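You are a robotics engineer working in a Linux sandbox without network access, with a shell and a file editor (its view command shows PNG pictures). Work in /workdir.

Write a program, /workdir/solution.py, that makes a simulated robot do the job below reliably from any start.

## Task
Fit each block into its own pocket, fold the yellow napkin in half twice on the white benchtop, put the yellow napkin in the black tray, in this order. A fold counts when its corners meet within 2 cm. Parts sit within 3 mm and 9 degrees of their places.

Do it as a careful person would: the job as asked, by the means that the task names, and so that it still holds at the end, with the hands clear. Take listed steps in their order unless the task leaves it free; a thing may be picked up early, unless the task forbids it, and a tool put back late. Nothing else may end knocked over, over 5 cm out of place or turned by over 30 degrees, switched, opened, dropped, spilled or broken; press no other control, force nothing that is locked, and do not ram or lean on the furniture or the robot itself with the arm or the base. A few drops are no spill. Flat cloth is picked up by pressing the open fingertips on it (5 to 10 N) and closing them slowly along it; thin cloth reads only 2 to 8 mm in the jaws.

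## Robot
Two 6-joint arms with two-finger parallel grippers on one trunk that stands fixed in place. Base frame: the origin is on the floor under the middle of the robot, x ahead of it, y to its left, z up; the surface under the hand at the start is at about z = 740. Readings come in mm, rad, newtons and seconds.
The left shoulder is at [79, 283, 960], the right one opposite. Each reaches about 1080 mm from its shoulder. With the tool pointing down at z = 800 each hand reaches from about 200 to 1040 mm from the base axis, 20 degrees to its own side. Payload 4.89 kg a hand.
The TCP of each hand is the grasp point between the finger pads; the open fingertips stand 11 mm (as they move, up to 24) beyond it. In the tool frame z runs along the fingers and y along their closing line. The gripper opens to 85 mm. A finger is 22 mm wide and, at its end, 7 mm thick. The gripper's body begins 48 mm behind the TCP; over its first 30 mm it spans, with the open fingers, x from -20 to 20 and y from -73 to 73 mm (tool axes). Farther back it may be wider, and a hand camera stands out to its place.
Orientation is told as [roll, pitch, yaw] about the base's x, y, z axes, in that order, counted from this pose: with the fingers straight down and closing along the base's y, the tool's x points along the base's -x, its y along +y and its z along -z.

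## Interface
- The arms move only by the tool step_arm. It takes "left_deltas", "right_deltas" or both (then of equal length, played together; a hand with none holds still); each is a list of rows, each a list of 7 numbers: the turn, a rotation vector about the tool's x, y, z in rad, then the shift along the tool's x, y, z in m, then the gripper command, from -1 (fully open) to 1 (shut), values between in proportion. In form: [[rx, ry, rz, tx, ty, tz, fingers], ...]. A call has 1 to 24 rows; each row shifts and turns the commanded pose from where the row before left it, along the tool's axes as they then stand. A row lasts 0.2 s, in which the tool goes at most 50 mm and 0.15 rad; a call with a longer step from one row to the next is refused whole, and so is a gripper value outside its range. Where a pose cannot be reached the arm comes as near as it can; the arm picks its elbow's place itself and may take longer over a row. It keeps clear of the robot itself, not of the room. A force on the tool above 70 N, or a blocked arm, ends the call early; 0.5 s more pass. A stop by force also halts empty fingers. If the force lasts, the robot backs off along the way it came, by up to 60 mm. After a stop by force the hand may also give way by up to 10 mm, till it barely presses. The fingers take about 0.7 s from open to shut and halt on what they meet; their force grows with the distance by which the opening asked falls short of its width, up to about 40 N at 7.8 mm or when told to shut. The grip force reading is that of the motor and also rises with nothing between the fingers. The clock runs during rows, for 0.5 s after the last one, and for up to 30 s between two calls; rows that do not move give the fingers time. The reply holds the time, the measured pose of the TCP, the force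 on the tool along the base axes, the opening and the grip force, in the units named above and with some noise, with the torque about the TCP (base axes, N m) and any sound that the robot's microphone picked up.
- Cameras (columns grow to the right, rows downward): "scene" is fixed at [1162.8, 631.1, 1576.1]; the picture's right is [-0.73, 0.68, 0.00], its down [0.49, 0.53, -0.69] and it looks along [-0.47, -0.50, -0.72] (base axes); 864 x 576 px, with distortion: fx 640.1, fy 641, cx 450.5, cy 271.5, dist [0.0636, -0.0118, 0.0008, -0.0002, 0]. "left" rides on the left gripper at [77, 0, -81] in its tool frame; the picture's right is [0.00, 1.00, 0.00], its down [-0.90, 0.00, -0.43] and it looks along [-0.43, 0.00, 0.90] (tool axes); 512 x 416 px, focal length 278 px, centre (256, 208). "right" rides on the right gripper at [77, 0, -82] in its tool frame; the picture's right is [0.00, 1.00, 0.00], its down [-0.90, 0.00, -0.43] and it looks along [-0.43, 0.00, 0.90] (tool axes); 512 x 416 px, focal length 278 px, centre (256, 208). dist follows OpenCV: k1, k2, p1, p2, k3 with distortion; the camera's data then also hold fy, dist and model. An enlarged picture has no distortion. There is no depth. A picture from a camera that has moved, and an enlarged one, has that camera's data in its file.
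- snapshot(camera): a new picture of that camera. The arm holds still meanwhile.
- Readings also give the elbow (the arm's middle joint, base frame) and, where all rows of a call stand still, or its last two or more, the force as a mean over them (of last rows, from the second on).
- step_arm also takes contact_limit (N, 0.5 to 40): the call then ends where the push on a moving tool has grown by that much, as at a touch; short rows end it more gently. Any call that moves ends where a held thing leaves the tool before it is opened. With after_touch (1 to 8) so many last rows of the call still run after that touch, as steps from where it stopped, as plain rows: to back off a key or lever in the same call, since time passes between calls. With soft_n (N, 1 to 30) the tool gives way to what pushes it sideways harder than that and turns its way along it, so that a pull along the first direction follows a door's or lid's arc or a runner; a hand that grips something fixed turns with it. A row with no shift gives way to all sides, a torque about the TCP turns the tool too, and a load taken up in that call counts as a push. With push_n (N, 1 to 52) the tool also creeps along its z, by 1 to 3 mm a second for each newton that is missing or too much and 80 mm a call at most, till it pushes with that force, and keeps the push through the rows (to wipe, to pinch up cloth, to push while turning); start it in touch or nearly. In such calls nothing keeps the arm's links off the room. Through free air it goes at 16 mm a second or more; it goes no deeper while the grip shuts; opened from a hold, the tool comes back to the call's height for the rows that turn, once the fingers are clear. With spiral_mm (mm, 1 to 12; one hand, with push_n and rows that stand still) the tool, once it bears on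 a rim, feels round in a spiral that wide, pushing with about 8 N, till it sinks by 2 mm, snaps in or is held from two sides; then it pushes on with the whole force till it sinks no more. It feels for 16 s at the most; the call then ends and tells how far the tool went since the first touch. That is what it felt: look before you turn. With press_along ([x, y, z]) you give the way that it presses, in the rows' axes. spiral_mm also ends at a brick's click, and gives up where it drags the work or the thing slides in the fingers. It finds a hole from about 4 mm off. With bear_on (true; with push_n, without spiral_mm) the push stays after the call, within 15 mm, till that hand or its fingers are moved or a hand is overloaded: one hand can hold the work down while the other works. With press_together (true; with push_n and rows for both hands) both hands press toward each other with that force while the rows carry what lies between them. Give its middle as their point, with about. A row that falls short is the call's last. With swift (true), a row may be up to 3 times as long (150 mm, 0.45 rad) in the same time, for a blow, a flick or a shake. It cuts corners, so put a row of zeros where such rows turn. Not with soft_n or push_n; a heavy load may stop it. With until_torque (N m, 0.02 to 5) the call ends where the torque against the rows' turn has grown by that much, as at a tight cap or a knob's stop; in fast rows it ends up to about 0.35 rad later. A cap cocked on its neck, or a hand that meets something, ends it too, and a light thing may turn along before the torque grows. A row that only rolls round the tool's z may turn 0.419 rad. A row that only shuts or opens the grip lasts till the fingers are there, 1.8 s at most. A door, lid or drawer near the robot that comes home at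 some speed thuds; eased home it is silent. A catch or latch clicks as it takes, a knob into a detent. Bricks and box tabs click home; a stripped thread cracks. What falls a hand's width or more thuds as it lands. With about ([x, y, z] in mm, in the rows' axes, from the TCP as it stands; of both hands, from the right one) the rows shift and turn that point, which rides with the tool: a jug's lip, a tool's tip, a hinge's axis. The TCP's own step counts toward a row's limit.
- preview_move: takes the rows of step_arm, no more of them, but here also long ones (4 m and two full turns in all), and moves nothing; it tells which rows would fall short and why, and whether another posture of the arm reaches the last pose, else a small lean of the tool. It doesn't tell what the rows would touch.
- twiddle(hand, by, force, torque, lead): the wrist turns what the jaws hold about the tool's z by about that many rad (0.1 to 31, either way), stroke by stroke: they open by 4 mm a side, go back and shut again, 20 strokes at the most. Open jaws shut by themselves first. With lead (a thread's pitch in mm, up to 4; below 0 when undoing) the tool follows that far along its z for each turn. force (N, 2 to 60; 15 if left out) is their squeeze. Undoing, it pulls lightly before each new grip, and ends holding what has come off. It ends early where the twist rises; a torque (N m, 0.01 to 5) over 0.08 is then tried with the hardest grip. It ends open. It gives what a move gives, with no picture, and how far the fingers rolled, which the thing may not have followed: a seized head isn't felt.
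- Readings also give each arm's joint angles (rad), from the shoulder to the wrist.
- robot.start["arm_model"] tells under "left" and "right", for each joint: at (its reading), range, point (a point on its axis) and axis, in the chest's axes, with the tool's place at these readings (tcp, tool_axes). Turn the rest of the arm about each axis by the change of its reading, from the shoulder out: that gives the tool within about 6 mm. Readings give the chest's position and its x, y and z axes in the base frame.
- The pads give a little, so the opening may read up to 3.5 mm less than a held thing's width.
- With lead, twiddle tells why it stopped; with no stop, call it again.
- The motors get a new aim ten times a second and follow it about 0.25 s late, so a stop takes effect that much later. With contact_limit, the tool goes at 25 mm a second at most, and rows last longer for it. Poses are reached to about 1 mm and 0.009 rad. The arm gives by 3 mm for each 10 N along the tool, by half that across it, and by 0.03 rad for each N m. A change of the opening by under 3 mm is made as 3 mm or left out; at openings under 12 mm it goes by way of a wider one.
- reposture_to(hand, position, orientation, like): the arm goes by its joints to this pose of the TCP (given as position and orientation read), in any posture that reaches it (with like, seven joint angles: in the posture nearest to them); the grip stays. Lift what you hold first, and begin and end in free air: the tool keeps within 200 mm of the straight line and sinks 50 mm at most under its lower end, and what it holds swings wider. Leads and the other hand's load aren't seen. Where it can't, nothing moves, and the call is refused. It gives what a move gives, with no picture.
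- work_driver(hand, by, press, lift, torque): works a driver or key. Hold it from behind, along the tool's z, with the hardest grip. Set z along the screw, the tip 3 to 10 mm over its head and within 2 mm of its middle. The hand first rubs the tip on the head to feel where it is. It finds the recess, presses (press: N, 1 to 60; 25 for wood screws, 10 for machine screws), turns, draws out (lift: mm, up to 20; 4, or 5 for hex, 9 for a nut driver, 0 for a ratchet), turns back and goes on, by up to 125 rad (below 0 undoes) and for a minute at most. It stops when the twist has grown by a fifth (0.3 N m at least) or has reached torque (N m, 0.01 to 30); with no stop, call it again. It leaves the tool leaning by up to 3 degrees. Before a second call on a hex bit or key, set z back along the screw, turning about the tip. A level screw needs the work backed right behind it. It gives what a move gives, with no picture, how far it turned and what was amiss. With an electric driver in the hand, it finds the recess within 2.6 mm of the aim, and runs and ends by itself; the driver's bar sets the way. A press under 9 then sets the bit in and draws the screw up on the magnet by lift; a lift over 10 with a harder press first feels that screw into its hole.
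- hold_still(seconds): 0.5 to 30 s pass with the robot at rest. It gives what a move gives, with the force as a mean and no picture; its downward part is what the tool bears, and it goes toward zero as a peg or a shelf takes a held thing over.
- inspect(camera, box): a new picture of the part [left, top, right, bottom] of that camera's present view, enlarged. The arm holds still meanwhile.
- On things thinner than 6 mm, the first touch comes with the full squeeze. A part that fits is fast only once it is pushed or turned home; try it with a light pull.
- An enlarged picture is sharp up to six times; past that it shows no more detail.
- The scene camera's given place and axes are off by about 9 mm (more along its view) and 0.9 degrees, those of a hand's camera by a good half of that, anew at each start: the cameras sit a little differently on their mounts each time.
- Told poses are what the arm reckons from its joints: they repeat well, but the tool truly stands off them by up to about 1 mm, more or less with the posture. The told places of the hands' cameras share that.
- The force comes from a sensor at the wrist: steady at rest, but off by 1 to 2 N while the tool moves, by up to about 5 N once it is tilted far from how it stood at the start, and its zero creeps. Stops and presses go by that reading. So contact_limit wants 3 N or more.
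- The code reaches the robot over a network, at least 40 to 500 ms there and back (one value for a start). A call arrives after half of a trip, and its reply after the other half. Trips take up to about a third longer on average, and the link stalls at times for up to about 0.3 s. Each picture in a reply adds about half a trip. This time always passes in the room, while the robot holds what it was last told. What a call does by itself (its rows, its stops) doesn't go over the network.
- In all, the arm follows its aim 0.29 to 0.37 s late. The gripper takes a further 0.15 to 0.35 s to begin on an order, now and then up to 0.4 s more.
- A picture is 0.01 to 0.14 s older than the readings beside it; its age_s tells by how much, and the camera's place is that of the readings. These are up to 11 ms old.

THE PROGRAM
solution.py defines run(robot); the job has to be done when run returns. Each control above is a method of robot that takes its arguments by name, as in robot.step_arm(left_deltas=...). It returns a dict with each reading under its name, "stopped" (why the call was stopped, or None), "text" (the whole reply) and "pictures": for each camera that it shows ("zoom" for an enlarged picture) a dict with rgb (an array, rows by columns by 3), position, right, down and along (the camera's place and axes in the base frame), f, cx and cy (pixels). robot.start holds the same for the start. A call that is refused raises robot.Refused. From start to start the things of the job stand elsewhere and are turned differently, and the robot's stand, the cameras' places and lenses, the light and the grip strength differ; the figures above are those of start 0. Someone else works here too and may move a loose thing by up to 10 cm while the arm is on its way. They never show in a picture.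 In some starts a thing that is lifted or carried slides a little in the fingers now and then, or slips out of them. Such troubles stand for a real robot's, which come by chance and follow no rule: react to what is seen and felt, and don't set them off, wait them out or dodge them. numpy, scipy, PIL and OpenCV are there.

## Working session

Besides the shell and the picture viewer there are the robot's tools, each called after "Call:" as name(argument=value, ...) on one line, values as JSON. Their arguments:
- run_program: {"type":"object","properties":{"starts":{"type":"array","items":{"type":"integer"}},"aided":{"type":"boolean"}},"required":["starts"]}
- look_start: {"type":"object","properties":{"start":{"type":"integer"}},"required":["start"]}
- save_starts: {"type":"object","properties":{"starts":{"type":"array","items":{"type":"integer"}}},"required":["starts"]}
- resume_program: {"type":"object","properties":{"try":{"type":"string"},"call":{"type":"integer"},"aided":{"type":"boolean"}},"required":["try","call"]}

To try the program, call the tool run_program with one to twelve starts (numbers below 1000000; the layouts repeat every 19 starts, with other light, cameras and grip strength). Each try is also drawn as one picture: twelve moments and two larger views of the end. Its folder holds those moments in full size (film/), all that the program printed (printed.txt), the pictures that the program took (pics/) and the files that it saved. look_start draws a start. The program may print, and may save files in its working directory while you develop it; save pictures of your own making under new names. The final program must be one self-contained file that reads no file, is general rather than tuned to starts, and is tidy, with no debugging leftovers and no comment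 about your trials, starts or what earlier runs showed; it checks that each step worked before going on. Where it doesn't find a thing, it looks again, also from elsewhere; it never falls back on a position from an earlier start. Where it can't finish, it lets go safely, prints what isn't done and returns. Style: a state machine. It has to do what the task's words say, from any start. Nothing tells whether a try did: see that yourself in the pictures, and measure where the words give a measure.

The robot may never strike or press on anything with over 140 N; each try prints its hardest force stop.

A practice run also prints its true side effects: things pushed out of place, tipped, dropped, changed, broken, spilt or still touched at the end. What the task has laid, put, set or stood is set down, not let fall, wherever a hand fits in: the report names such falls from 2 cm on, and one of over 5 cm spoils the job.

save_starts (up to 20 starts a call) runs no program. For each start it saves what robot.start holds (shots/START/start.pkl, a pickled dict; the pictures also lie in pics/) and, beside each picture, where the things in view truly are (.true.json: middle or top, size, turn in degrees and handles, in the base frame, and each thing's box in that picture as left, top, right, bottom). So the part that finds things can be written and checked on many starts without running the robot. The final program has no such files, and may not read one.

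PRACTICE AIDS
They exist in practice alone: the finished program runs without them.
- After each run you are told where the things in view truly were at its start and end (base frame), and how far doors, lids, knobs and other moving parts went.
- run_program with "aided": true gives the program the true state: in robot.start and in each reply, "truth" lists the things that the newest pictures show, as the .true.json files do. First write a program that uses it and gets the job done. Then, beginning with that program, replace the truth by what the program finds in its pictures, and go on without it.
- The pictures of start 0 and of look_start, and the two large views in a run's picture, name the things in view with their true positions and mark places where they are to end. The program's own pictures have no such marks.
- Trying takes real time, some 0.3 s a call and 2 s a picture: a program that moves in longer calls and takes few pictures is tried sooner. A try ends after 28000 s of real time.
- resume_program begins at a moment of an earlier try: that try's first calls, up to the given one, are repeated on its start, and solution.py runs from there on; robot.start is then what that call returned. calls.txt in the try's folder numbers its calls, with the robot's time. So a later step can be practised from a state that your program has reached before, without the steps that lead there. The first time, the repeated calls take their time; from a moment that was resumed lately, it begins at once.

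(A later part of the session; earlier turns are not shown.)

```bash
cd /workdir && wc -l src/p*.py && cat src/p8_napkin.py
```

```text
   507 src/p1_core.py
    78 src/p2_parts.py
   346 src/p3_sight.py
   103 src/p4_grips.py
   357 src/p5_napkin_sight.py
   218 src/p6_survey.py
   184 src/p7_blocks.py
   611 src/p8_napkin.py
   325 src/p9_job.py
  2729 total
# ---------------------------------------------------------------- handling the napkin

SPREAD_OPENING = 38.0
FOLD_OPENING = 50.0
SLIDE_OPENING = 76.0
SLIDE_LAG = 1.03
PINCH_INSET = 18.0
HEM_INSET = 36.0
PINCH_FORCE = 7.0
FOLD_FORCE = 12.0
HALF_LENGTH = 333.0
QUARTER_SIDE = 164.0
OVERHANGS = {HALF_LENGTH: 24.0, QUARTER_SIDE: 26.0}
EDGE_PITCHES = (0.85, 0.75, 0.62)
FINGER_HALF = 11.0
FRONT_MARGIN = 22.0
TOWARD_CORNER = {HALF_LENGTH: 36.0, QUARTER_SIDE: 47.0}
ACROSS = -np.pi / 2
AWAY, TOWARD = 1, -1
FOLD_LEANS = (0.0, 0.15, 0.3, 0.4)
ANY_LEAN = (0.0, 0.2, -0.2, 0.38, -0.38, 0.52, -0.55)

Spot = namedtuple("Spot", "index place cornered worth")
Pair = namedtuple("Pair", "merit first second whole")
Hold = namedtuple("Hold", "yaw pitch")
Station = namedtuple("Station", "middle line span height tilt", defaults=(0.0,))
Grasp = namedtuple("Grasp", "cost places line holds opening")


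def tips_at(place, height, yaw, pitch, opening=0.0):
    """The pose with the fingertips' lower edge at a height over a place on the bench."""
    tip = at_height(place, BENCH_Z + height + FINGER_HALF * abs(np.sin(pitch)))
    return tool_pose(tip, yaw, pitch).backed(tip_reach(opening))


def pitched(origin, run, height, pitch, twist, opening=0.0):
    """The pose of a hand that points down and along a frame's x, one finger over the other,
    with its lower pad's end at a run and a height."""
    axes = turn(0, -pitch) @ turn(np.pi / 2 + twist) @ FINGERS_DOWN
    tip = np.array([run, 0, height]) + opening / 2 * np.array([np.cos(pitch), 0, np.sin(pitch)])
    return origin @ Frame(tip, axes).backed(tip_reach(opening))


def scooping(ledge, pitch, twist):
    """The opening and the poses with which the lower finger goes under cloth that droops over a ledge and lifts it."""
    depth = min(34, FULL_OPENING * np.sin(pitch) - 17)
    opening = min(FULL_OPENING, (depth + 22) / np.sin(pitch))
    deepest = -5 - 12 * (EDGE_PITCHES[0] - pitch), -depth
    path = (-45, 90), (-38, 10 - depth), (-26, -depth), deepest, (-9, -12), (-2, 10)
    return opening, [pitched(ledge, run, height, pitch, twist, opening) for run, height in path]


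def station_at(left, right, height=0.0):
    return Station((left + right)[:2] / 2, heading(right - left), float(length((right - left)[:2])), height)


def lift_to(here, start):
    """Stations that lift cloth straight up and take it to the one from which it is laid down."""
    height, turning = min(start.height, 215), wrap(start.line - here.line)
    return [Station(here.middle + (start.middle - here.middle) * t, here.line + turning * t, here.span,
                    height + (start.height - height) * min(1, 2 * t)) for t in (0, 0.25, 0.5, 0.75, 1)]


def tip_of(arm):
    return arm.pose.backed(-tip_reach(arm.opening)).p


def pinch_spots(scene):
    """Places just inside the outline that are worth a pinch: the ends of hems and other points that stick out."""
    cloth = scene.napkin
    outline, count = cloth.outline, len(cloth.outline)
    inner = cloth.plan.places[cloth.depth >= PINCH_INSET]
    marks = [(int(length(outline - hem.points[end]).argmin()), cornered, 1.0)
             for hem in cloth.hems for end, cornered in zip((0, -1), hem.cornered)]
    bend = cloth.bends(10)
    peaks = np.flatnonzero((bend > 0.55) & (bend == ndimage.maximum_filter1d(bend, 15, mode="wrap")))
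    marks += [(int(k), False, 0.5) for k in peaks]
    marks += [(k, False, -0.5) for k in range(0, count, 6)]
    spots = []
    for index, cornered, worth in sorted(marks, key=lambda mark: (-mark[1], -mark[2])):
        if all(min((index - s.index) % count, (s.index - index) % count) > 8 for s in spots):
            spots.append(Spot(index, inner[length(inner - outline[index]).argmin()], cornered, worth))
    return [spot for spot in spots if scene.inland(spot.place) > 16]


def spreading_pairs(scene, rumpled, random, doubt):
    """Pairs of places to take the napkin by, with their merits: best are those far apart along one hem,
    and away from the rumpled places at which it was last held. The cloth lies to the left of the line
    from the first place to the second."""
    cloth = scene.napkin
    count = len(cloth.outline)
    on_hem = np.zeros(count, bool)
    for hem in cloth.hems:
        on_hem[length(cloth.outline[:, None] - hem.points).argmin(0)] = True
    spots, pairs = pinch_spots(scene), []
    luck = {spot.index: doubt * random.standard_normal() - 60 * any(length(spot.place - p) < 60 for p in rumpled)
            for spot in spots}
    for a in spots:
        for b in spots:
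            arc = np.arange(a.index, a.index + (b.index - a.index) % count) % count
            chord = length(cloth.outline[a.index] - cloth.outline[b.index])
            if length(a.place - b.place) > 95 and len(arc) * OUTLINE_STEP < 1.35 * NAPKIN_SIDE:
                straight = chord / (len(arc) * OUTLINE_STEP)
                merit = min(chord, NAPKIN_SIDE) * (0.3 + 0.7 * on_hem[arc].mean()) * straight ** 1.5
                merit += 25 * (a.worth + b.worth) + 35 * (a.cornered + b.cornered) - 3 * max(0, chord - NAPKIN_SIDE - 5)
                whole = chord > 0.85 * NAPKIN_SIDE and straight > 0.9 and on_hem[arc].mean() > 0.5
                pairs.append(Pair(merit + luck[a.index] + luck[b.index], a.place, b.place, whole))
    return pairs


class NapkinHands:
    """The hands at work on the napkin. A station tells where they are: the middle between their
    fingertips, the heading of the line from the left one to the right one, their distance and height,
    and their tilt about that line."""

    def __init__(self, rig, scene):
        self.rig, self.scene = rig, scene
        self.holds = {}
        self.let_go_at = {}

    # Planning

    def room_at(self, places, half, yaw=0.0):
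        """The room between the things on the bench and a rectangle of cloth at each of some places."""
        offsets = (places[:, None] - self.scene.obstacles()[:, :2]) @ turn(yaw)[:2, :2]
        return (np.abs(offsets) - half).max(2).min(1)

    def lane(self):
        """The middle of the clearest square of bench at its front edge, and the room round a napkin there."""
        x = self.scene.front + FRONT_MARGIN + NAPKIN_SIDE / 2
        places = np.array([(x, y) for y in np.arange(-300, 120, 2.0)])
        room = self.room_at(places, NAPKIN_SIDE / 2)
        best = (np.minimum(room, 30) - 0.04 * np.abs(places[:, 1])).argmax()
        return places[best], room[best]

    def turning_leg(self, near, yaw, angle):
        """Two places between which the halved napkin has room to be turned by an angle. It is drawn on
        meanwhile, or else the end that trails would kink."""
        x, aside, y = np.array(list(product((160, 175, 190), (0, 30, 60), np.arange(-300, 160, 5.0)))).T
        first, last = np.c_[0 * x + 108, y - aside] + (self.scene.front, 0), np.c_[x + self.scene.front, y]
        room = np.min([self.room_at(first + share * (last - first), (HALF_LENGTH / 2, QUARTER_SIDE / 2),
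                                    yaw + share * angle) for share in np.linspace(0, 1, 7)], 0)
        best = (np.minimum(room, 8) + 0.3 * x + 0.06 * aside - 0.02 * np.abs(first[:, 1] - near[1])).argmax()
        return first[best], last[best]

    def poses(self, station, holds=None, leaning=True):
        poses = {}
        along = towards(station.line)
        for arm, hold in (holds or self.holds).items():
            place = station.middle - arm.side * along * station.span / 2
            pose = tips_at(place, station.height, station.line + hold.yaw, hold.pitch)
            tip = pose.backed(-tip_reach(0)).p
            pose = Frame(tip, spin(station.tilt * at_height(along, 0))) @ pose.shifted(-tip)
            poses[arm] = arm.leaning_out(pose, tip) if leaning else pose
        return poses

    def hold_options(self, arm, place, line, stations, opening, swings, leans):
        """The holds that a hand can take at a place and keep through some stations, with their costs and
        poses. A swing turns the closing line from square to the hands' line; a lean tips the hand outward."""
        obstacles = self.scene.obstacles()
        options = []
        for swing, flip, lean in product(swings, (0, 1), leans):
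            hold = Hold(((arm is self.rig.right) + flip) * np.pi + swing, lean if flip else -lean)
            pose = tips_at(place, 0, line + hold.yaw, hold.pitch, opening)
            if not arm.reaches(pose, pose.raised(70)) or hand_room(pose.raised(5), opening, obstacles, True) < 4:
                continue
            later = [self.poses(station, {arm: hold})[arm] for station in stations]
            wound = [arm.angles(p)[0] - arm.angles(pose)[0] - wrap(s.line - line) for p, s in zip(later, stations)]
            if arm.reaches(*later) and np.abs(wound).max() < 1.5 and hand_room(later[-1].raised(5), 25, obstacles) > 2:
                strain = length(rotvec_of(later[-1].R.T @ self.poses(stations[-1], {arm: hold}, False)[arm].R))
                cost = abs(lean - leans[0]) + 0.6 * abs(swing) + 0.1 * flip + 3 * strain
                options.append((cost, hold, [pose] + later))
        return options

    def plan_grasp(self, places, stations, opening, swings, leans):
        """The easiest way for the two hands to pinch two places and go through some stations, or None."""
        left, right = self.rig.arms
        line = heading(places[right] - places[left])
        if abs(wrap(line - ACROSS)) > 2.0:
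            return None
        if stations[0].height > 100:
            stations = lift_to(station_at(places[left], places[right]), stations[0])[:3] + stations
        options = [self.hold_options(arm, places[arm], line, stations, opening, swings, leans) for arm in (left, right)]
        pairs = sorted(((a[0] + b[0] + 0.2 * (a[1].pitch != b[1].pitch), a, b) for a, b in product(*options)),
                       key=lambda pair: pair[0])
        for cost, a, b in pairs[:400]:
            if all(self.rig.arm_gap({left: p, right: q}) > 14 for p, q in zip(a[2], b[2])):
                return Grasp(cost, places, line, {left: a[1], right: b[1]}, opening)
        return None

    def trail(self, end, drop, way, run_up=105):
        """Stations that lay hanging cloth down behind the hands. Going away from the robot they draw it
        up over the bench's front edge, so that its lower hem cannot tuck under; coming toward the robot
        they have a run-up for that."""
        front, x = self.scene.front, end.middle[0]
        if way == AWAY:
            path = [(front - 45, drop + 45, 0), (front - 45, drop - 45, 0.7),
                    (front + 0.2 * drop, 0.85 * (drop - 45), 0.7), (front + 0.6 * drop, 0.4 * drop, 0.7)]
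        else:
            back = x + drop + run_up - 50
            path = [(back, drop + 45, 0), (back, drop + 10, 0), (x + drop - 60, drop - 60, 0)]
        path += [(x - way * 45, 40, 1), (x - way * 12, end.height + 10, 1)] if end.height < 30 else []
        path += [(x, end.height, 1)]
        return [end._replace(middle=np.array([x, end.middle[1]]), height=height, tilt=end.tilt * share)
                for x, height, share in path]

    # Taking hold and letting go

    def together(self):
        """The holding hands, in groups that can press in one call."""
        return [[arm for arm, hold in self.holds.items() if hold.pitch == pitch]
                for pitch in {hold.pitch for hold in self.holds.values()}]

    def touch_down(self, poses):
        """Lower the fingertips on to the cloth."""
        for _ in range(3):
            touched = self.rig.move({arm: [pose.raised(-8)] for arm, pose in poses.items()}, step=5, contact_limit=4)
            height = max(arm.pose.p[2] - pose.p[2] for arm, pose in poses.items())
            if height < 12 or max(arm.force[2] for arm in poses) > 3:
                break
        if not touched or height > 18:
            raise Trouble(f"the fingertips came to rest {height:.0f} mm over the bench")

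    def approach(self, grasp):
        """Bring the hands over the places of a grasp; gives their poses on the bench."""
        rig = self.rig
        poses = {arm: tips_at(grasp.places[arm], 0, grasp.line + hold.yaw, hold.pitch, grasp.opening)
                 for arm, hold in grasp.holds.items()}
        for arm in poses:
            arm.order = grasp.opening
        if len(poses) == 2:
            rig.travel_both({arm: pose.raised(70) for arm, pose in poses.items()})
        else:
            rig.travel(*next((arm, pose.raised(70)) for arm, pose in poses.items()))
        rig.go({arm: [pose.raised(35)] for arm, pose in poses.items()}, step=20, rest=2)
        self.holds = dict(grasp.holds)
        return poses

    def press(self, poses, force):
        """Press the fingertips on the cloth, and roll each hand till its two fingers bear alike.
        Gives the options that keep the press."""
        free = {arm: arm.torque[0] for arm in poses}
        self.touch_down(poses)
        options = dict(push_n=force, press_along=straight_down(next(iter(poses.values()))))
        self.rig.play({arm: [arm.still()] * 3 for arm in poses}, **options)
        rolls = dict.fromkeys(poses, 0.0)
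        for _ in range(8):
            rows = {}
            for arm in poses:
                bias = (arm.torque[0] - free[arm]) / (force * (arm.opening + 7) / 2000)
                momentum = rolls[arm] if bias * np.sign(rolls[arm]) > 0.8 else 0
                rolls[arm] = 0.008 * bias + momentum if abs(bias) > 0.35 else 0
                tip = Frame(tip_of(arm), spin(rolls[arm] * arm.pose.R[:, 0]))
                rows[arm] = [arm.row(arm.pose, tip @ arm.pose.shifted(-tip.p)), arm.still(), arm.still()]
            if not any(rolls.values()):
                break
            self.rig.play(rows, **options)
        return options

    def close_along(self, arms, pressing):
        """Shut the fingers slowly while they press, going on where a finger's sticking and slipping ends the call."""
        for _ in range(4):
            rows = {arm: [] for arm in arms}
            for order, arm in product((*np.arange(max(arm.opening for arm in arms) - 1, 12.4, -6.25), 0, 0), arms):
                arm.order = min(order, arm.opening)
                rows[arm].append(arm.still())
            if not self.rig.play(rows, **pressing):
                break

    def pinch(self, grasp, force):
        """Press the open fingertips on the cloth and close them slowly along it."""
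        poses = self.approach(grasp)
        for arms in self.together():
            self.close_along(arms, self.press({arm: poses[arm] for arm in arms}, force))
        self.check_held()

    def edge_hold(self, ledge, pitches=EDGE_PITCHES):
        """The pitch and the twist with which the right hand can get under cloth at a ledge, or None."""
< truncated lines 290-377 >
...in is to be turned over, a whole hem should trail
        on the side on which it lay, or else it ends up curled over."""
        left, right = self.rig.arms
        lane, _ = self.lane()
        choices = []
        for pair, way, kept in product(pairs, (AWAY, TOWARD), (True, False)):
            ends = np.array([pair.first, pair.second])
            inset = HEM_INSET if pair.whole and kept else PINCH_INSET
            along = unit(pair.second - pair.first)
            ends += (inset - PINCH_INSET) * left_of(along) + 5 * np.array([along, -along])
            places = dict(zip((right, left) if (way == AWAY) == kept else (left, right), ends))
            merit = pair.merit + 20 * (way == AWAY) + kept * (-300 if turn_over else 60 if pair.whole else 10)
            run_ups = ((0, 105), (25, 40)) if way == TOWARD else ((0, 105),)
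            choices += [(merit - cost, places, inset, way, run_up, pair.whole) for cost, run_up in run_ups]
        for _, places, inset, way, run_up, whole in sorted(choices, key=lambda choice: -choice[0])[:300]:
            middle = lane + (way * (NAPKIN_SIDE / 2 - inset - 9) - 9, 0)
            end = Station(middle, ACROSS, NAPKIN_SIDE - 2 * PINCH_INSET, inset + 10)
            stations = self.trail(end, NAPKIN_SIDE - inset, way, run_up)
            narrow = max(length(places[left] - places[right]), 170)
            first = stations[0]
            checked = [first._replace(span=narrow), first, end._replace(span=narrow), end._replace(height=5)]
            grasp = self.plan_grasp(places, checked, SPREAD_OPENING, (0, 0.4, -0.4, 0.8, -0.8), ANY_LEAN)
            if grasp:
                return grasp, stations, way, NAPKIN_SIDE + (-32 if whole else 10)
        return None

    def spread(self, grasp, stations, way, most):
        """Take the napkin by two places, draw it taut between them, and trail it on to the bench."""
        self.pinch(grasp, PINCH_FORCE)
        here = self.station()
        over_bench = stations[0]._replace(middle=np.maximum(stations[0].middle, (self.scene.front + 90, -np.inf)))
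        self.hang(here._replace(span=here.span - 10), over_bench)
        span = min(self.draw_taut(over_bench, most) - 8, stations[0].span + 4)
        stations = [station._replace(span=span) for station in stations]
        self.carry(stations)
        self.lay_hem(stations[-1], way)

    def plan_tug(self, ends, by):
        """A grasp with which one hand holds the cloth down at one of two places while the other draws
        the other place away from it, the last one if there is room; and that other hand. Or None."""
        plans = []
        for backward, puller, reach in product((0, 1), self.rig.arms, (1.0, 0.6)):
            anchor, place = ends[::-1] if backward else ends
            way = unit(place - anchor)
            end = place + by * way
            cramped = min(self.scene.inland(end), self.room_at(end[None], 0)[0]) < 20
            places = {puller: place, self.rig.other(puller): place + max(reach * length(place - anchor), 150) * -way}
            left, right = (places[arm] + (arm is puller) * by * way for arm in self.rig.arms)
            stations = [station_at(left, right, 99), station_at(left, right)]
            grasp = self.plan_grasp(places, stations, 0.0, (0, 0.8, -0.8, 1.57, -1.57), ANY_LEAN)
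            if grasp:
                cost = grasp.cost + abs(grasp.holds[puller].pitch) + 3 * (1 - reach) + 2 * backward + 5 * cramped
                plans.append((cost, grasp, puller))
        return min(plans, key=lambda plan: plan[0])[1:] if plans else None

    def tug(self, grasp, puller, by):
        """Smooth the cloth between the two hands' shut fingers."""
        rig, holder = self.rig, self.rig.other(puller)
        way = at_height(unit(grasp.places[puller] - grasp.places[holder]), 0)
        poses = self.approach(grasp)
        self.touch_down(poses)
        rig.play({holder: [holder.still()] * 3}, push_n=14, bear_on=True, press_along=straight_down(holder.pose))
        count = int(by / 6) + 2
        rows = [puller.still()] * 3 + [puller.row(puller.pose, puller.pose.shifted(way * by / count))] * count
        rig.play({puller: rows + [puller.still()]}, push_n=9, press_along=straight_down(puller.pose))
        self.withdraw(25 * UP)

    def iron(self, corner, out, level=0.0, press=True):
        """Brush a corner of the cloth outward with the shut fingertips, and press its tip flat."""
        rig, obstacles = self.rig, self.scene.obstacles()
        tip = at_height(corner - 4 * out, BENCH_Z + level)
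        choices = [(arm, arm.leaning_out(tips_at(tip, level, heading(out) + quarters * np.pi / 2, 0), tip))
                   for arm, quarters in product(rig.arms, (1, -1))]
        choices = [(arm, pose) for arm, pose in choices
                   if arm.reaches(pose, pose.raised(70)) and hand_room(pose.raised(5), 0, obstacles, True) > 3]
        if choices:
            arm, pose = min(choices, key=lambda choice: choice[1].lean + 0.1 * abs(choice[0].posture(choice[1]).twist)
                            + length(choice[0].base - tip) / 1000)
            inside, arm.order = pose.shifted(at_height(-30 * out, 0)), 0
            rig.travel(arm, inside.raised(70))
            self.holds = {arm: Hold(0.0, 0.0)}
            rig.go({arm: [inside.raised(25), inside.raised(6), pose.raised(6)]}, step=(20, 8, 6))
            if press:
                self.touch_down({arm: pose})
                rig.play({arm: [arm.still()] * 4}, push_n=12, press_along=straight_down(arm.pose))
            self.withdraw(20 * UP)

    def halving_stations(self, span):
        """Stations that lay the hanging halves down with their hems near the bench's front edge."""
        drop = (NAPKIN_SIDE - FOLD_OPENING) / 2 + 5
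        end = np.array([self.scene.front + FRONT_MARGIN + 12 + drop, self.lane()[0][1]])
        return self.trail(Station(end, ACROSS, span, 12, -0.45), drop, AWAY)

    def plan_fold(self, first, second):
        """A grasp at the two ends of the first fold, for the left and the right hand, or None."""
        stations = self.halving_stations(length(first - second))
        places = dict(zip(self.rig.arms, (first, second)))
        return self.plan_grasp(places, [stations[0], stations[-1]], FOLD_OPENING, (0,), FOLD_LEANS)

    def fold(self, grasp):
        """Lift the napkin by the line of the fold so that its halves hang together, and trail it down."""
        self.pinch(grasp, FOLD_FORCE)
        here = self.station()
        start = self.halving_stations(here.span)[0]
        self.hang(here, start)
        self.carry(self.halving_stations(self.draw_taut(start, NAPKIN_SIDE - 22) - 4), step=15)
        self.rig.set_fingers({arm: 22 for arm in self.holds})
        self.withdraw(np.array([FOLD_OPENING / 2, 0, 6]))

    def slide(self, place, stops):
        """Press on the folded napkin at a place and slide it through some stops (x, y and the angle turned so far)."""
        arm, stops, angle = self.rig.right, np.array([(*place, 0), *stops]), stops[-1][2]
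        grasp = Grasp(0.0, {arm: place}, np.copysign(np.pi / 2, angle) - angle, {arm: Hold(0.0, 0.0)}, SLIDE_OPENING)
        pressing = self.press(self.approach(grasp), 9)
        poses = [arm.pose]
        for a, b in zip(stops, stops[1:]):
            count = int(max(length((b - a)[:2]) / 8, abs((b - a)[2]) / 0.09)) + 2
            poses += [Frame(arm.pose.p + at_height(SLIDE_LAG * (step[:2] - place), 0),
                            turn(SLIDE_LAG * step[2]) @ arm.pose.R) for step in np.linspace(a, b, count)[1:]]
        self.rig.play({arm: [arm.row(a, b) for a, b in zip(poses, poses[1:])] + [arm.still()]}, **pressing)
        self.withdraw(20 * UP)

    def find_ledge(self, y, depth):
        """A frame on the bench's edge, with its x pointing inland, at which a folded napkin of some depth can be taken:
        at the front, or, if the robot's stand leaves no room for that, at the side beyond the tray."""
        scene = self.scene
        if scene.side is None:
            middles = np.array([(scene.front + depth / 2, y + aside) for aside in (0, 40, -40, 80, -80, 120)])
            roomy = middles[self.room_at(middles, (depth / 2 + 15, NAPKIN_SIDE / 4)) > 15]
            for pitch, (_, y) in product(EDGE_PITCHES, roomy):
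                ledge = Frame((scene.front, y, BENCH_Z))
                if self.edge_hold(ledge, (pitch,)):
                    return ledge
            scene.find_side()
        return Frame((scene.tray.p[0] + BEHIND_TRAY, scene.side, BENCH_Z), turn(np.pi / 2))

    def slide_to(self, ledge, far, depth):
        """Slide a folded napkin of some depth, given the frame of its far end, till its near end overhangs
        a ledge; gives the angle turned."""
        place, goal = far.carry((-depth / 2, 0, 0))[:2], ledge.carry((depth / 2 - OVERHANGS[depth], 0, 0))[:2]
        angle, stops = wrap(ledge.yaw - far.yaw), []
        if depth == HALF_LENGTH and abs(angle) > 0.3:
            stops = [(*stop, turned) for stop, turned in zip(self.turning_leg(place, far.yaw, angle), (0, angle))]
        if ledge.yaw and goal[0] - place[0] > 50:
            past_tray = self.scene.tray.p[1] + TRAY_HALF + depth / 2 + 20
            stops += [(x, past_tray, angle) for x in (place[0], goal[0])]
        self.slide(place, stops + [(*goal, angle)])
        return angle

    def fold_over(self, ledge, far):
        """Take the halved napkin's overhanging end near its loose corners and roll it over on to the far end. A low
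        start keeps the corners from flopping back, and a higher finish keeps the upper half from dragging the lower."""
        arm, line = self.rig.right, far @ Frame((0, TOWARD_CORNER[HALF_LENGTH], 0))
        near = ledge.local(line.carry((-HALF_LENGTH, 0, 0)))
        pitch, twist = self.take_edge(ledge @ Frame((0, near[1], 0)), least=1.0)
        path = [(-283, 35, min(pitch, 0.5)), (-263, 50, 0.1), (-228, 50, -0.3), (-178, 45, -0.45), (-123, 58, -0.45),
                (-78, 70, -0.45), (-42, 62, -0.45), (-18, 40, -0.45), (-2, 18, -0.45)]
        poses = [pitched(line, run + near[0] + 2, height, lean, twist) for run, height, lean in path]
        self.rig.go({arm: [arm.leaning_out(pose, pose.backed(-tip_reach(0)).p) for pose in poses]}, step=10, rest=1)
        self.check_held(least=1.0)
        self.let_edge_go(5 * far.R[:, 0])

    def stow(self, ledge, far):
        """Take all layers of the folded napkin at their overhanging hems, and trail it down in the tray.
        The grip is close to the loose corners so that they cannot flop, and the napkin hangs from it on a slant.
        Gives the place of those corners in the tray."""
        rig, arm, half = self.rig, self.rig.right, QUARTER_SIDE / 2
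        grip = np.array([OVERHANGS[QUARTER_SIDE] - half, TOWARD_CORNER[QUARTER_SIDE], 0])
        slant = (half, -half, 0) - grip
        here = ledge @ Frame((0, ledge.local(far.carry((-QUARTER_SIDE, grip[1], 0)))[1], 0))
        _, twist = self.take_edge(here, least=2.0)

        def along_slant(origin, path):
            return [pitched(origin @ Frame(share * slant), 0, height, lean, twist) for share, height, lean in path]

        rig.go({arm: along_slant(here, [(0.06, 80, 0.55), (0.4, 245, 0.3)])}, step=12)
        for quarters in (0, 1, -1, 2):
            lined_up = self.scene.tray @ Frame((0, 0, 0), turn(ledge.yaw + quarters * np.pi / 2))
            poses = along_slant(lined_up @ Frame(grip),
                                [(1.03, 245, 0.3), (0.98, 205, 0.3), (0.66, 157, 0.45), (0.22, 62, 0.6), (0, 20, 0.6)])
            if rig.allows(arm, poses + [poses[-1].backed(30)]):
                rig.go({arm: poses[:2]}, step=20, rest=2)
                self.check_held(least=2.0)
                rig.go({arm: poses[2:]}, step=10, rest=1)
                self.let_edge_go()
                return lined_up.carry((-half, half, 0))[:2]
        raise Trouble("the right hand cannot lay the napkin in the tray")

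    def shift_tray(self, by):
        """Draw the tray sideways with the shut fingers against the inside of its wall."""
        rig, arm, tray = self.rig, self.rig.right, self.scene.tray
        side = np.sign(by)
        start = tips_at(tray.p[:2] + (0, side * (TRAY_HALF - 32)), TRAY_FLOOR + 8, 0, 0)
        arm.order = 0
        rig.travel(arm, start.raised(45))
        if rig.move({arm: [start]}, step=5, contact_limit=5):
            rig.go({arm: [arm.pose.raised(60)]})
            raise Trouble("the fingers met something over the tray")
        end = start.shifted((0, by + side * 19, 0))
        rig.go({arm: [end, end.shifted((0, -side * 10, 0)), end.shifted((0, -side * 10, 110))]}, step=(5, 10, 35))
        self.scene.tray = tray.shifted((0, by, 0))

    def lone_trail(self, arm):
        """Stations along a diagonal of the lane for cloth that hangs from one hand."""
        middle, half = self.lane()[0], np.array([130.0, arm.side * 130.0])
        path = (1, 470), (1, 430), (-0.6, 70), (-0.9, 40)
        return [Station(middle + share * half, ACROSS, 0, height) for share, height in path]

    def lay_from_one_hand(self, arm):
        """Let the napkin hang from one hand, and trail it on to the bench."""
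        stations, tip = self.lone_trail(arm), tip_of(arm)
        self.carry([Station(tip[:2], ACROSS, 0, max(260, tip[2] - BENCH_Z))] + stations, step=25)
        self.lay_hem(stations[-1], TOWARD)

    def shake_out(self, places):
        """Lift the napkin by the first of some places that a hand can pinch, so that it falls open."""
        for place, arm in product(places, self.rig.arms[::-1]):
            stations = self.lone_trail(arm)[::3]
            swings = 0, 0.8, -0.8, 1.57
            options = self.hold_options(arm, place, ACROSS, stations, SPREAD_OPENING, swings, ANY_LEAN[:5])
            if options:
                cost, hold, _ = min(options, key=lambda option: option[0])
                self.rig.park(self.rig.other(arm))
                self.pinch(Grasp(cost, {arm: place}, ACROSS, {arm: hold}, SPREAD_OPENING), PINCH_FORCE)
                self.lay_from_one_hand(arm)
                return
        raise Trouble("no place of the napkin can be pinched")

    def put_down(self):
        """Set down whatever cloth the hands still hold, and lift them."""
        rig = self.rig
        holding = [arm for arm in self.holds if 0.2 < arm.opening < 14]
        if holding and tip_of(holding[0])[2] > BENCH_Z + 60:
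            arm, other = holding[0], rig.other(holding[0])
            if other in self.holds:
                rig.set_fingers({other: SPREAD_OPENING})
                rig.go({other: [other.pose.raised(40).shifted((0, other.side * 80, 0))]})
                rig.park(other)
            yaw, pitch, _ = tool_angles(arm.pose)
            self.holds = {arm: Hold(yaw - ACROSS, pitch)}
            self.lay_from_one_hand(arm)
        elif self.holds:
            rig.set_fingers({arm: max(arm.opening, SPREAD_OPENING) for arm in self.holds})
            self.withdraw(0 * UP, back=35)
```

```bash
cd /workdir && cat src/p9_job.py && cat dev/b1.py && cat mk.sh
```

```text
# ---------------------------------------------------------------- the job

class State(Enum):
    SURVEY = auto()
    FIND_BLOCKS = auto()
    CHOOSE_BLOCK = auto()
    TAKE_BLOCK = auto()
    FIT_BLOCK = auto()
    STAGE_BLOCK = auto()
    LOOK_AT_NAPKIN = auto()
    MAKE_ROOM = auto()
    SHAKE_OUT = auto()
    SPREAD = auto()
    SMOOTH = auto()
    IRON = auto()
    FOLD_ONCE = auto()
    CHECK_HALF = auto()
    TURN_HALF = auto()
    FOLD_TWICE = auto()
    CHECK_QUARTER = auto()
    SLIDE_TO_EDGE = auto()
    STOW = auto()
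    PAT_DOWN = auto()
    CHECK_TRAY = auto()
    DONE = auto()


VISITS_ALLOWED = {
    State.SURVEY: 3, State.FIND_BLOCKS: 16, State.CHOOSE_BLOCK: 45, State.TAKE_BLOCK: 45, State.FIT_BLOCK: 25,
    State.STAGE_BLOCK: 12, State.LOOK_AT_NAPKIN: 160, State.MAKE_ROOM: 8, State.SHAKE_OUT: 12, State.SPREAD: 45,
    State.SMOOTH: 90, State.IRON: 18, State.FOLD_ONCE: 14, State.CHECK_HALF: 30, State.TURN_HALF: 20,
    State.FOLD_TWICE: 20, State.CHECK_QUARTER: 30, State.SLIDE_TO_EDGE: 12, State.STOW: 12, State.PAT_DOWN: 12,
    State.CHECK_TRAY: 12,
}
AFTER_TROUBLE = {state: fresh_look for fresh_look, states in (
    (State.SURVEY, ()),
    (State.FIND_BLOCKS, (State.CHOOSE_BLOCK, State.TAKE_BLOCK, State.FIT_BLOCK, State.STAGE_BLOCK)),
    (State.LOOK_AT_NAPKIN, (State.MAKE_ROOM, State.SHAKE_OUT, State.SPREAD, State.SMOOTH, State.IRON, State.FOLD_ONCE)),
    (State.CHECK_HALF, (State.TURN_HALF, State.FOLD_TWICE)),
    (State.CHECK_QUARTER, (State.SLIDE_TO_EDGE, State.STOW)),
    (State.CHECK_TRAY, (State.PAT_DOWN,)),
) for state in (fresh_look, *states)}


class Job:
    """The state machine. Each state's method gives the next state, or raises Trouble."""

    def __init__(self, robot):
        self.rig = Rig(robot)
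        self.scene = Scene(self.rig)
        self.block_hand = BlockHand(self.rig, self.scene)
        self.napkin_hands = NapkinHands(self.rig, self.scene)
        self.random = np.random.default_rng(0)
        self.napkin_hint = self.sheet = self.hems_way = self.pleat = self.ledge = self.tray_home = None
        self.loose_corners = None
        self.poor_spreads = self.turn_overs = 0
        self.tugs, self.flap_ways, self.tucks = [], [], []
        self.stowed = False
        self.visits = dict.fromkeys(State, 0)

    def run(self, state=State.SURVEY):
        while state is not State.DONE:
            self.visits[state] += 1
            if self.visits[state] > VISITS_ALLOWED[state]:
                break
            try:
                state = getattr(self, state.name.lower())()
            except Trouble as trouble:
                print(f"{state.name}: {trouble}")
                self.free_hands()
                state = AFTER_TROUBLE[state]
        self.free_hands(for_good=True)
        self.report(state)

    def report(self, state):
        undone = [f"the {shape.name} block is not in its pocket" for shape in SHAPES if shape not in self.scene.seated]
        if not self.stowed:
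            undone.append("the napkin is not in the tray, folded twice")
        print(f"Gave up at {state.name}: {'; '.join(undone)}." if undone else "Done.")

    def free_hands(self, for_good=False):
        """Set down whatever is held, and lift the hands clear."""
        hand = self.block_hand
        try:
            if hand.hold is not None and hand.arm.opening > 8:
                hand.set_aside()
            hand.hold = None
            self.napkin_hands.put_down()
            if for_good:
                for arm in self.rig.arms:
                    self.rig.park(arm)
        except Trouble as trouble:
            print(f"letting go: {trouble}")

    def survey(self):
        scene = self.scene
        self.rig.park(self.rig.right)
        scene.find_board()
        scene.calibrate()
        scene.find_front()
        scene.find_napkin()
        if scene.tray is None:
            scene.find_tray()
        return State.FIND_BLOCKS

    def find_blocks(self):
        scene = self.scene
        self.rig.left.order = FULL_OPENING
        scene.loose = {}
        scene.check_pockets()
        if len(scene.seated) == len(SHAPES):
            return State.DONE if self.stowed else State.LOOK_AT_NAPKIN
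        scene.find_blocks()
        return State.CHOOSE_BLOCK

    def choose_block(self):
        if not self.scene.loose:
            return State.FIND_BLOCKS
        self.block_hand.plan()
        return State.TAKE_BLOCK

    def take_block(self):
        hand = self.block_hand
        if hand.take():
            return State.FIT_BLOCK if hand.for_pocket else State.STAGE_BLOCK
        self.scene.refind(hand.shape)
        return State.CHOOSE_BLOCK if hand.shape in self.scene.loose else State.FIND_BLOCKS

    def fit_block(self):
        hand = self.block_hand
        if not hand.fit():
            raise Trouble(f"the {hand.shape.name} block will not go into its pocket")
        return State.CHOOSE_BLOCK if hand.check_seated() else State.FIND_BLOCKS

    def stage_block(self):
        self.block_hand.set_down(self.block_hand.grip.goal)
        return State.CHOOSE_BLOCK

    def see_napkin(self, layers=1):
        self.rig.left.order = FULL_OPENING
        self.rig.park(self.rig.right)
        hint, self.napkin_hint = self.napkin_hint, None
        self.sheet = Sheet(self.scene.find_napkin(hint, layers))
        return self.sheet

    def look_at_napkin(self):
        sheet = self.see_napkin()
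        if self.napkin_hands.lane()[1] < 8 and self.tray_home is None:
            return State.MAKE_ROOM
        open_share = sheet.cloth.area / NAPKIN_SIDE ** 2
        yielding = open_share > min(0.745 + 0.028 * len(self.tugs), 0.86)
        if yielding if self.tugs else sheet.nearly_flat():
            return State.SMOOTH
        self.poor_spreads = self.poor_spreads + 1 if open_share < 0.6 else 0
        return State.SHAKE_OUT if self.poor_spreads > 4 else State.SPREAD

    def make_room(self):
        self.tray_home = self.scene.tray.p[1]
        self.napkin_hands.shift_tray(-min(42.0, 2 * (16 - self.napkin_hands.lane()[1])))
        return State.LOOK_AT_NAPKIN

    def shake_out(self):
        cloth, hands = self.scene.napkin, self.napkin_hands
        spots = sorted(pinch_spots(self.scene), key=lambda spot: -spot.cornered - spot.worth - self.random.random())
        inner = [spot.place + 10 * unit(cloth.middle - spot.place) for spot in spots]
        if self.hems_way is not None:
            inner.sort(key=lambda place: -place @ (self.hems_way - left_of(self.hems_way)))
        self.napkin_hint, self.poor_spreads, self.hems_way, self.tugs = hands.lane()[0], 0, None, []
        hands.shake_out(inner + [cloth.middle])
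        return State.LOOK_AT_NAPKIN

    def spread(self):
        scene, hands = self.scene, self.napkin_hands
        doubt = min(4 + 2 * self.visits[State.SPREAD], 25)
        tucks, self.tucks = self.tucks, []
        pairs = spreading_pairs(scene, tucks or hands.let_go_at.values(), self.random, doubt)
        plan = hands.plan_spread(pairs, turn_over=bool(tucks))
        if plan is None:
            return State.SHAKE_OUT
        self.napkin_hint, self.hems_way, self.tugs, self.flap_ways = hands.lane()[0], None, [], []
        hands.spread(*plan)
        self.pleat = np.mean(list(hands.let_go_at.values()), 0)
        return State.LOOK_AT_NAPKIN

    def smooth(self):
        """Draw out the pleats that the spreading has left, and then square the weave.
        A flap doesn't yield to that: it takes a new spreading."""
        hands, pleat = self.napkin_hands, self.sheet.middle if self.pleat is None else self.pleat
        edges, diagonals = self.sheet.slacks()
        for last in self.tugs[-1:]:
            same = min(edges + diagonals, key=lambda slack: length(slack.ends.mean(0) - last.ends.mean(0))
                       - 200 * abs(slack.way @ last.way))
            if last.amount > 14 and same.amount > 0.8 * last.amount:
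                self.flap_ways.append(last.way)
        edge, diagonal = (max(slacks, key=lambda slack: slack.amount) for slacks in (edges, diagonals))
        due = [slack for slack in edges if slack.amount >= 8 + len(self.tugs)]
        if not due and diagonal.amount < 4 + len(self.tugs) / 2:
            return State.IRON
        due = [slack for slack in due or [diagonal] if all(abs(slack.way @ way) < 0.9 for way in self.flap_ways)]
        if not due or len(self.tugs) >= 8:
            return State.IRON if edge.amount < 16 and diagonal.amount < 9 else State.SPREAD
        slack = max(due, key=lambda slack: slack.amount)
        by = min(slack.amount + 6, 105)
        self.tugs.append(slack)
        plan = hands.plan_tug(sorted(slack.ends, key=lambda end: -length(end - pleat)), by)
        if not plan:
            return State.SPREAD
        hands.tug(*plan, by)
        return State.LOOK_AT_NAPKIN

    def iron(self):
        """Brush out dog-ears and press the corners flat. A dog-ear that stays is tucked under,
        so the napkin is turned over."""
        ears = self.sheet.dog_ears()
        for corner, out in ears:
            self.napkin_hands.iron(corner, out, press=False)
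        if ears and self.see_napkin().dog_ears() and self.turn_overs < 4:
            self.tucks = [corner for corner, _ in self.sheet.dog_ears()]
            self.turn_overs += 1
            return State.SPREAD
        for corner, out in self.sheet.tips():
            self.napkin_hands.iron(corner, out)
        self.see_napkin()
        return State.FOLD_ONCE

    def fold_once(self):
        sheet, hands, plans = self.sheet, self.napkin_hands, []
        for side, on_top in product(range(4), (True, False)):
            weave = sheet.open_from(side)
            if weave:
                ends = sheet.fold_ends(weave)
                grasp = hands.plan_fold(*(ends[::-1] if on_top else ends))
                if grasp:
                    lack = weave.lacks[:, int(not on_top)].max()
                    cost = grasp.cost + 0.2 * abs(wrap(grasp.line - ACROSS)) + 0.05 * lack
                    plans.append((cost, grasp))
        if not plans:
            return State.SPREAD
        self.napkin_hint, self.hems_way = hands.halving_stations(0)[-1].middle - (NAPKIN_SIDE / 5, 0), towards(np.pi)
        hands.fold(min(plans, key=lambda plan: plan[0])[1])
        return State.CHECK_HALF

    def see_folded(self, layers):
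        """See the folded napkin; gives the side at which its hems lie on each other."""
        side = self.see_napkin(layers).side_facing(self.hems_way)
        self.hems_way = self.sheet.outward(side)
        return side

    def check_half(self):
        hems = self.see_folded(2)
        patience = self.visits[State.FOLD_ONCE] // 3
        sized = self.sheet.measures(HALF_LENGTH, QUARTER_SIDE + 1, (11 + patience, 7 + patience), hems)
        neat = sized and self.sheet.misfit < 11
        return State.TURN_HALF if neat and self.sheet.mismatch(hems) < 11 + 2 * patience else State.SPREAD

    def bring_to_ledge(self, inland, depth):
        """Slide the folded napkin till it overhangs a ledge, with the edge that now faces some way as its far end."""
        hands = self.napkin_hands
        self.ledge = hands.find_ledge(self.sheet.middle[1], depth)
        self.rig.park(self.rig.left)
        self.napkin_hint = self.ledge.carry((depth / 2, 0, 0))
        angle = hands.slide_to(self.ledge, self.sheet.end(inland), depth)
        self.hems_way = turn(angle)[:2, :2] @ self.hems_way

    def far_end(self, inland, depth):
        """The frame of the folded napkin's far end if its near end overhangs the ledge as it should, or else None."""
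        far = self.sheet.end(inland)
        near = self.ledge.local(far.carry((-depth, 0, 0)))
        return far if abs(near[0] + OVERHANGS[depth]) < 5 and abs(wrap(far.yaw - self.ledge.yaw)) < 0.1 else None

    def turn_half(self):
        self.bring_to_ledge(-left_of(self.hems_way), HALF_LENGTH)
        return State.FOLD_TWICE

    def fold_twice(self):
        hems = self.see_folded(2)
        if not self.sheet.measures(HALF_LENGTH - 15, QUARTER_SIDE, (25, 15), hems):
            return State.SPREAD
        far = self.far_end(-left_of(self.hems_way), HALF_LENGTH)
        if far is None:
            return State.TURN_HALF
        self.rig.park(self.rig.left)
        self.napkin_hint = far.carry((-QUARTER_SIDE / 2, 0, 0))
        self.napkin_hands.fold_over(self.ledge, far)
        return State.CHECK_QUARTER

    def check_quarter(self):
        self.see_folded(4)
        tolerance = 9 + self.visits[State.FOLD_ONCE] // 3
        neat = self.sheet.measures(QUARTER_SIDE, QUARTER_SIDE, tolerance) and self.sheet.misfit < tolerance + 2
        return State.SLIDE_TO_EDGE if neat and self.sheet.cloth.furrows() < 40 else State.SHAKE_OUT

    def slide_to_edge(self):
        self.bring_to_ledge(-self.hems_way, QUARTER_SIDE)
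        if self.tray_home is not None:
            self.napkin_hands.shift_tray(self.tray_home - self.scene.tray.p[1])
            self.tray_home = None
        return State.STOW

    def stow(self):
        self.see_folded(4)
        far = self.far_end(-self.hems_way, QUARTER_SIDE)
        if far is None:
            return State.SLIDE_TO_EDGE
        self.rig.park(self.rig.left)
        self.loose_corners = self.napkin_hands.stow(self.ledge, far)
        self.napkin_hint = self.scene.tray.p[:2]
        return State.PAT_DOWN

    def pat_down(self):
        corner, out = min(self.see_napkin(4).tips(), key=lambda tip: length(tip[0] - self.loose_corners))
        self.rig.park(self.rig.left)
        self.napkin_hands.iron(corner, out, TRAY_FLOOR + 5)
        return State.CHECK_TRAY

    def check_tray(self):
        cloth = self.see_napkin(4).cloth
        beyond = outside_by(TRAY_OUTLINE, self.scene.tray.local(at_height(cloth.outline, BENCH_Z))[:, :2]).max()
        sized = self.sheet.measures(QUARTER_SIDE + 3, QUARTER_SIDE + 3, 18, skew=0.2)
        self.stowed = beyond < 5 and sized and cloth.furrows() < 60
        return State.FIND_BLOCKS if self.stowed else State.SHAKE_OUT


def run(robot):
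    Job(robot).run()
LIMIT=3300
def _mx():
    O=own(); return length(O[:,None]-O).max()
def _half():
    O=own(); return min(max(length(O[0]-O[1]),length(O[2]-O[3])),max(length(O[0]-O[3]),length(O[1]-O[2])))
_c1,_c2,_c3=Job.check_half,Job.check_quarter,Job.check_tray
def c1(self):
    r=_c1(self); log('CHECK half',r.name,'%.0f'%_half()); return r
def c2(self):
    r=_c2(self); log('CHECK quarter',r.name,'%.0f'%_mx(),'fur %.0f'%self.sheet.cloth.furrows()); return r
def c3(self):
    r=_c3(self); log('CHECK tray',r.name,'%.0f'%_mx(),'fur %.0f'%self.sheet.cloth.furrows()); return r
Job.check_half,Job.check_quarter,Job.check_tray=c1,c2,c3
def _lim(name):
    f=getattr(Job,name)
    def g(self):
        if _time.time()-_T0>LIMIT: log('TIME'); VISITS_ALLOWED[State.LOOK_AT_NAPKIN]=0; return State.LOOK_AT_NAPKIN
        return f(self)
    setattr(Job,name,g)
_lim('spread'); _lim('shake_out')
#!/bin/bash
cd /workdir; cat src/p*.py dev/hooks.py "$@" dev/tail.py > solution.py; python3 -m py_compile solution.py && python3 dev/smoke.py
```

```bash
cd /workdir && sed -n 286,380p src/p8_napkin.py
```

```text
    def take_edge(self, ledge, least):
        """Take the cloth that overhangs a ledge by its faces, with the right hand; gives the hand's pitch and twist."""
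        arm, hold = self.rig.right, self.edge_hold(ledge, EDGE_PITCHES + (0.5,))
        if hold is None:
            raise Trouble("the right hand cannot get under the folded napkin's edge")
        arm.order, poses = scooping(ledge, *hold)
        self.rig.travel(arm, poses[0])
        self.holds[arm] = Hold(0.0, hold[0])
        self.rig.go({arm: poses[1:]}, step=(25, 10, 8, 6, 6), rest=1)
        orders = (*np.linspace(arm.order, 13, int(arm.order / 8)), 0)
        poses = [pitched(ledge, -2, 10, *hold, max(order, 4)) for order in orders]
        rows = []
        for arm.order, a, b in zip(orders[1:], poses, poses[1:]):
            rows.append(arm.row(a, b))
        self.rig.play({arm: rows + [arm.still()] * 2})
        self.check_held(least)
        return hold

    def let_edge_go(self, shift=0 * UP):
        self.rig.set_fingers({self.rig.right: 18})
        self.withdraw(shift, back=30)

    def check_held(self, least=-1.0):
        for arm in self.holds:
            if not least < arm.opening < 14:
                raise Trouble(f"the {arm.name} jaws read {arm.opening:.1f} mm, which is not a good pinch of cloth")

    def lay_hem(self, station, way):
        """Come down while backing off, which lays the hem beyond the pinch outward, and let go."""
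        low = station._replace(middle=station.middle - (way * 28, 0), height=5)
        self.carry([low._replace(height=10), low], step=8)
        self.rig.set_fingers({arm: 24 for arm in self.holds})
        self.withdraw(28 * UP)

    def withdraw(self, shift, back=0.0):
        """Draw the hands away from the cloth, by a shift and back along their fingers, and lift them."""
        clear = {arm: arm.pose.backed(back).shifted(shift) for arm in self.holds}
        paths = {arm: [pose, pose.raised(100 - shift[2])] for arm, pose in clear.items()}
        self.let_go_at = {arm: tip_of(arm)[:2] for arm in self.holds}
        self.holds = {}
        if self.rig.move(paths, step=(10, 35)):
            self.rig.go(paths, step=(10, 35))

    # Carrying

    def station(self):
        a, b = (tip_of(arm) for arm in self.rig.arms)
        return station_at(a, b, (a[2] + b[2]) / 2 - BENCH_Z)

    def paths(self, stations):
        poses = [self.poses(station) for station in stations]
        return {arm: [pose[arm] for pose in poses] for arm in self.holds}

    def carry(self, stations, step=20):
        self.rig.go(self.paths(stations), step)
        self.check_held()

    def hang(self, here, start):
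        stations = lift_to(here, start)
        self.carry([here._replace(height=max(here.height, 0) + 20), stations[0]], step=(10, 20))
        self.carry(stations[1:], step=25)

    def draw_taut(self, station, most):
        """Move the hands apart, to some distance at the most, till the cloth pulls; gives their distance."""
        def pull():
            return (self.rig.left.force - self.rig.right.force)[:2] @ towards(station.line) / 2

        slack = pull()
        for _ in range(3):
            stopped = self.rig.move(self.paths([station._replace(span=most)]), 5, contact_limit=3.5)
            self.check_held()
            if not stopped or pull() - slack > 1.0:
                break
        return self.station().span

    # The steps

    def plan_spread(self, pairs, turn_over):
        """The best grasp for spreading, its stations, the way in which they trail the cloth, and the most
        cloth that can be between the hands. Unless the napkin is to be turned over, a whole hem should trail
        on the side on which it lay, or else it ends up curled over."""
        left, right = self.rig.arms
        lane, _ = self.lane()
        choices = []
        for pair, way, kept in product(pairs, (AWAY, TOWARD), (True, False)):
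            ends = np.array([pair.first, pair.second])
            inset = HEM_INSET if pair.whole and kept else PINCH_INSET
            along = unit(pair.second - pair.first)
            ends += (inset - PINCH_INSET) * left_of(along) + 5 * np.array([along, -along])
            places = dict(zip((right, left) if (way == AWAY) == kept else (left, right), ends))
            merit = pair.merit + 20 * (way == AWAY) + kept * (-300 if turn_over else 60 if pair.whole else 10)
            run_ups = ((0, 105), (25, 40)) if way == TOWARD else ((0, 105),)
            choices += [(merit - cost, places, inset, way, run_up, pair.whole) for cost, run_up in run_ups]
        for _, places, inset, way, run_up, whole in sorted(choices, key=lambda choice: -choice[0])[:300]:
```

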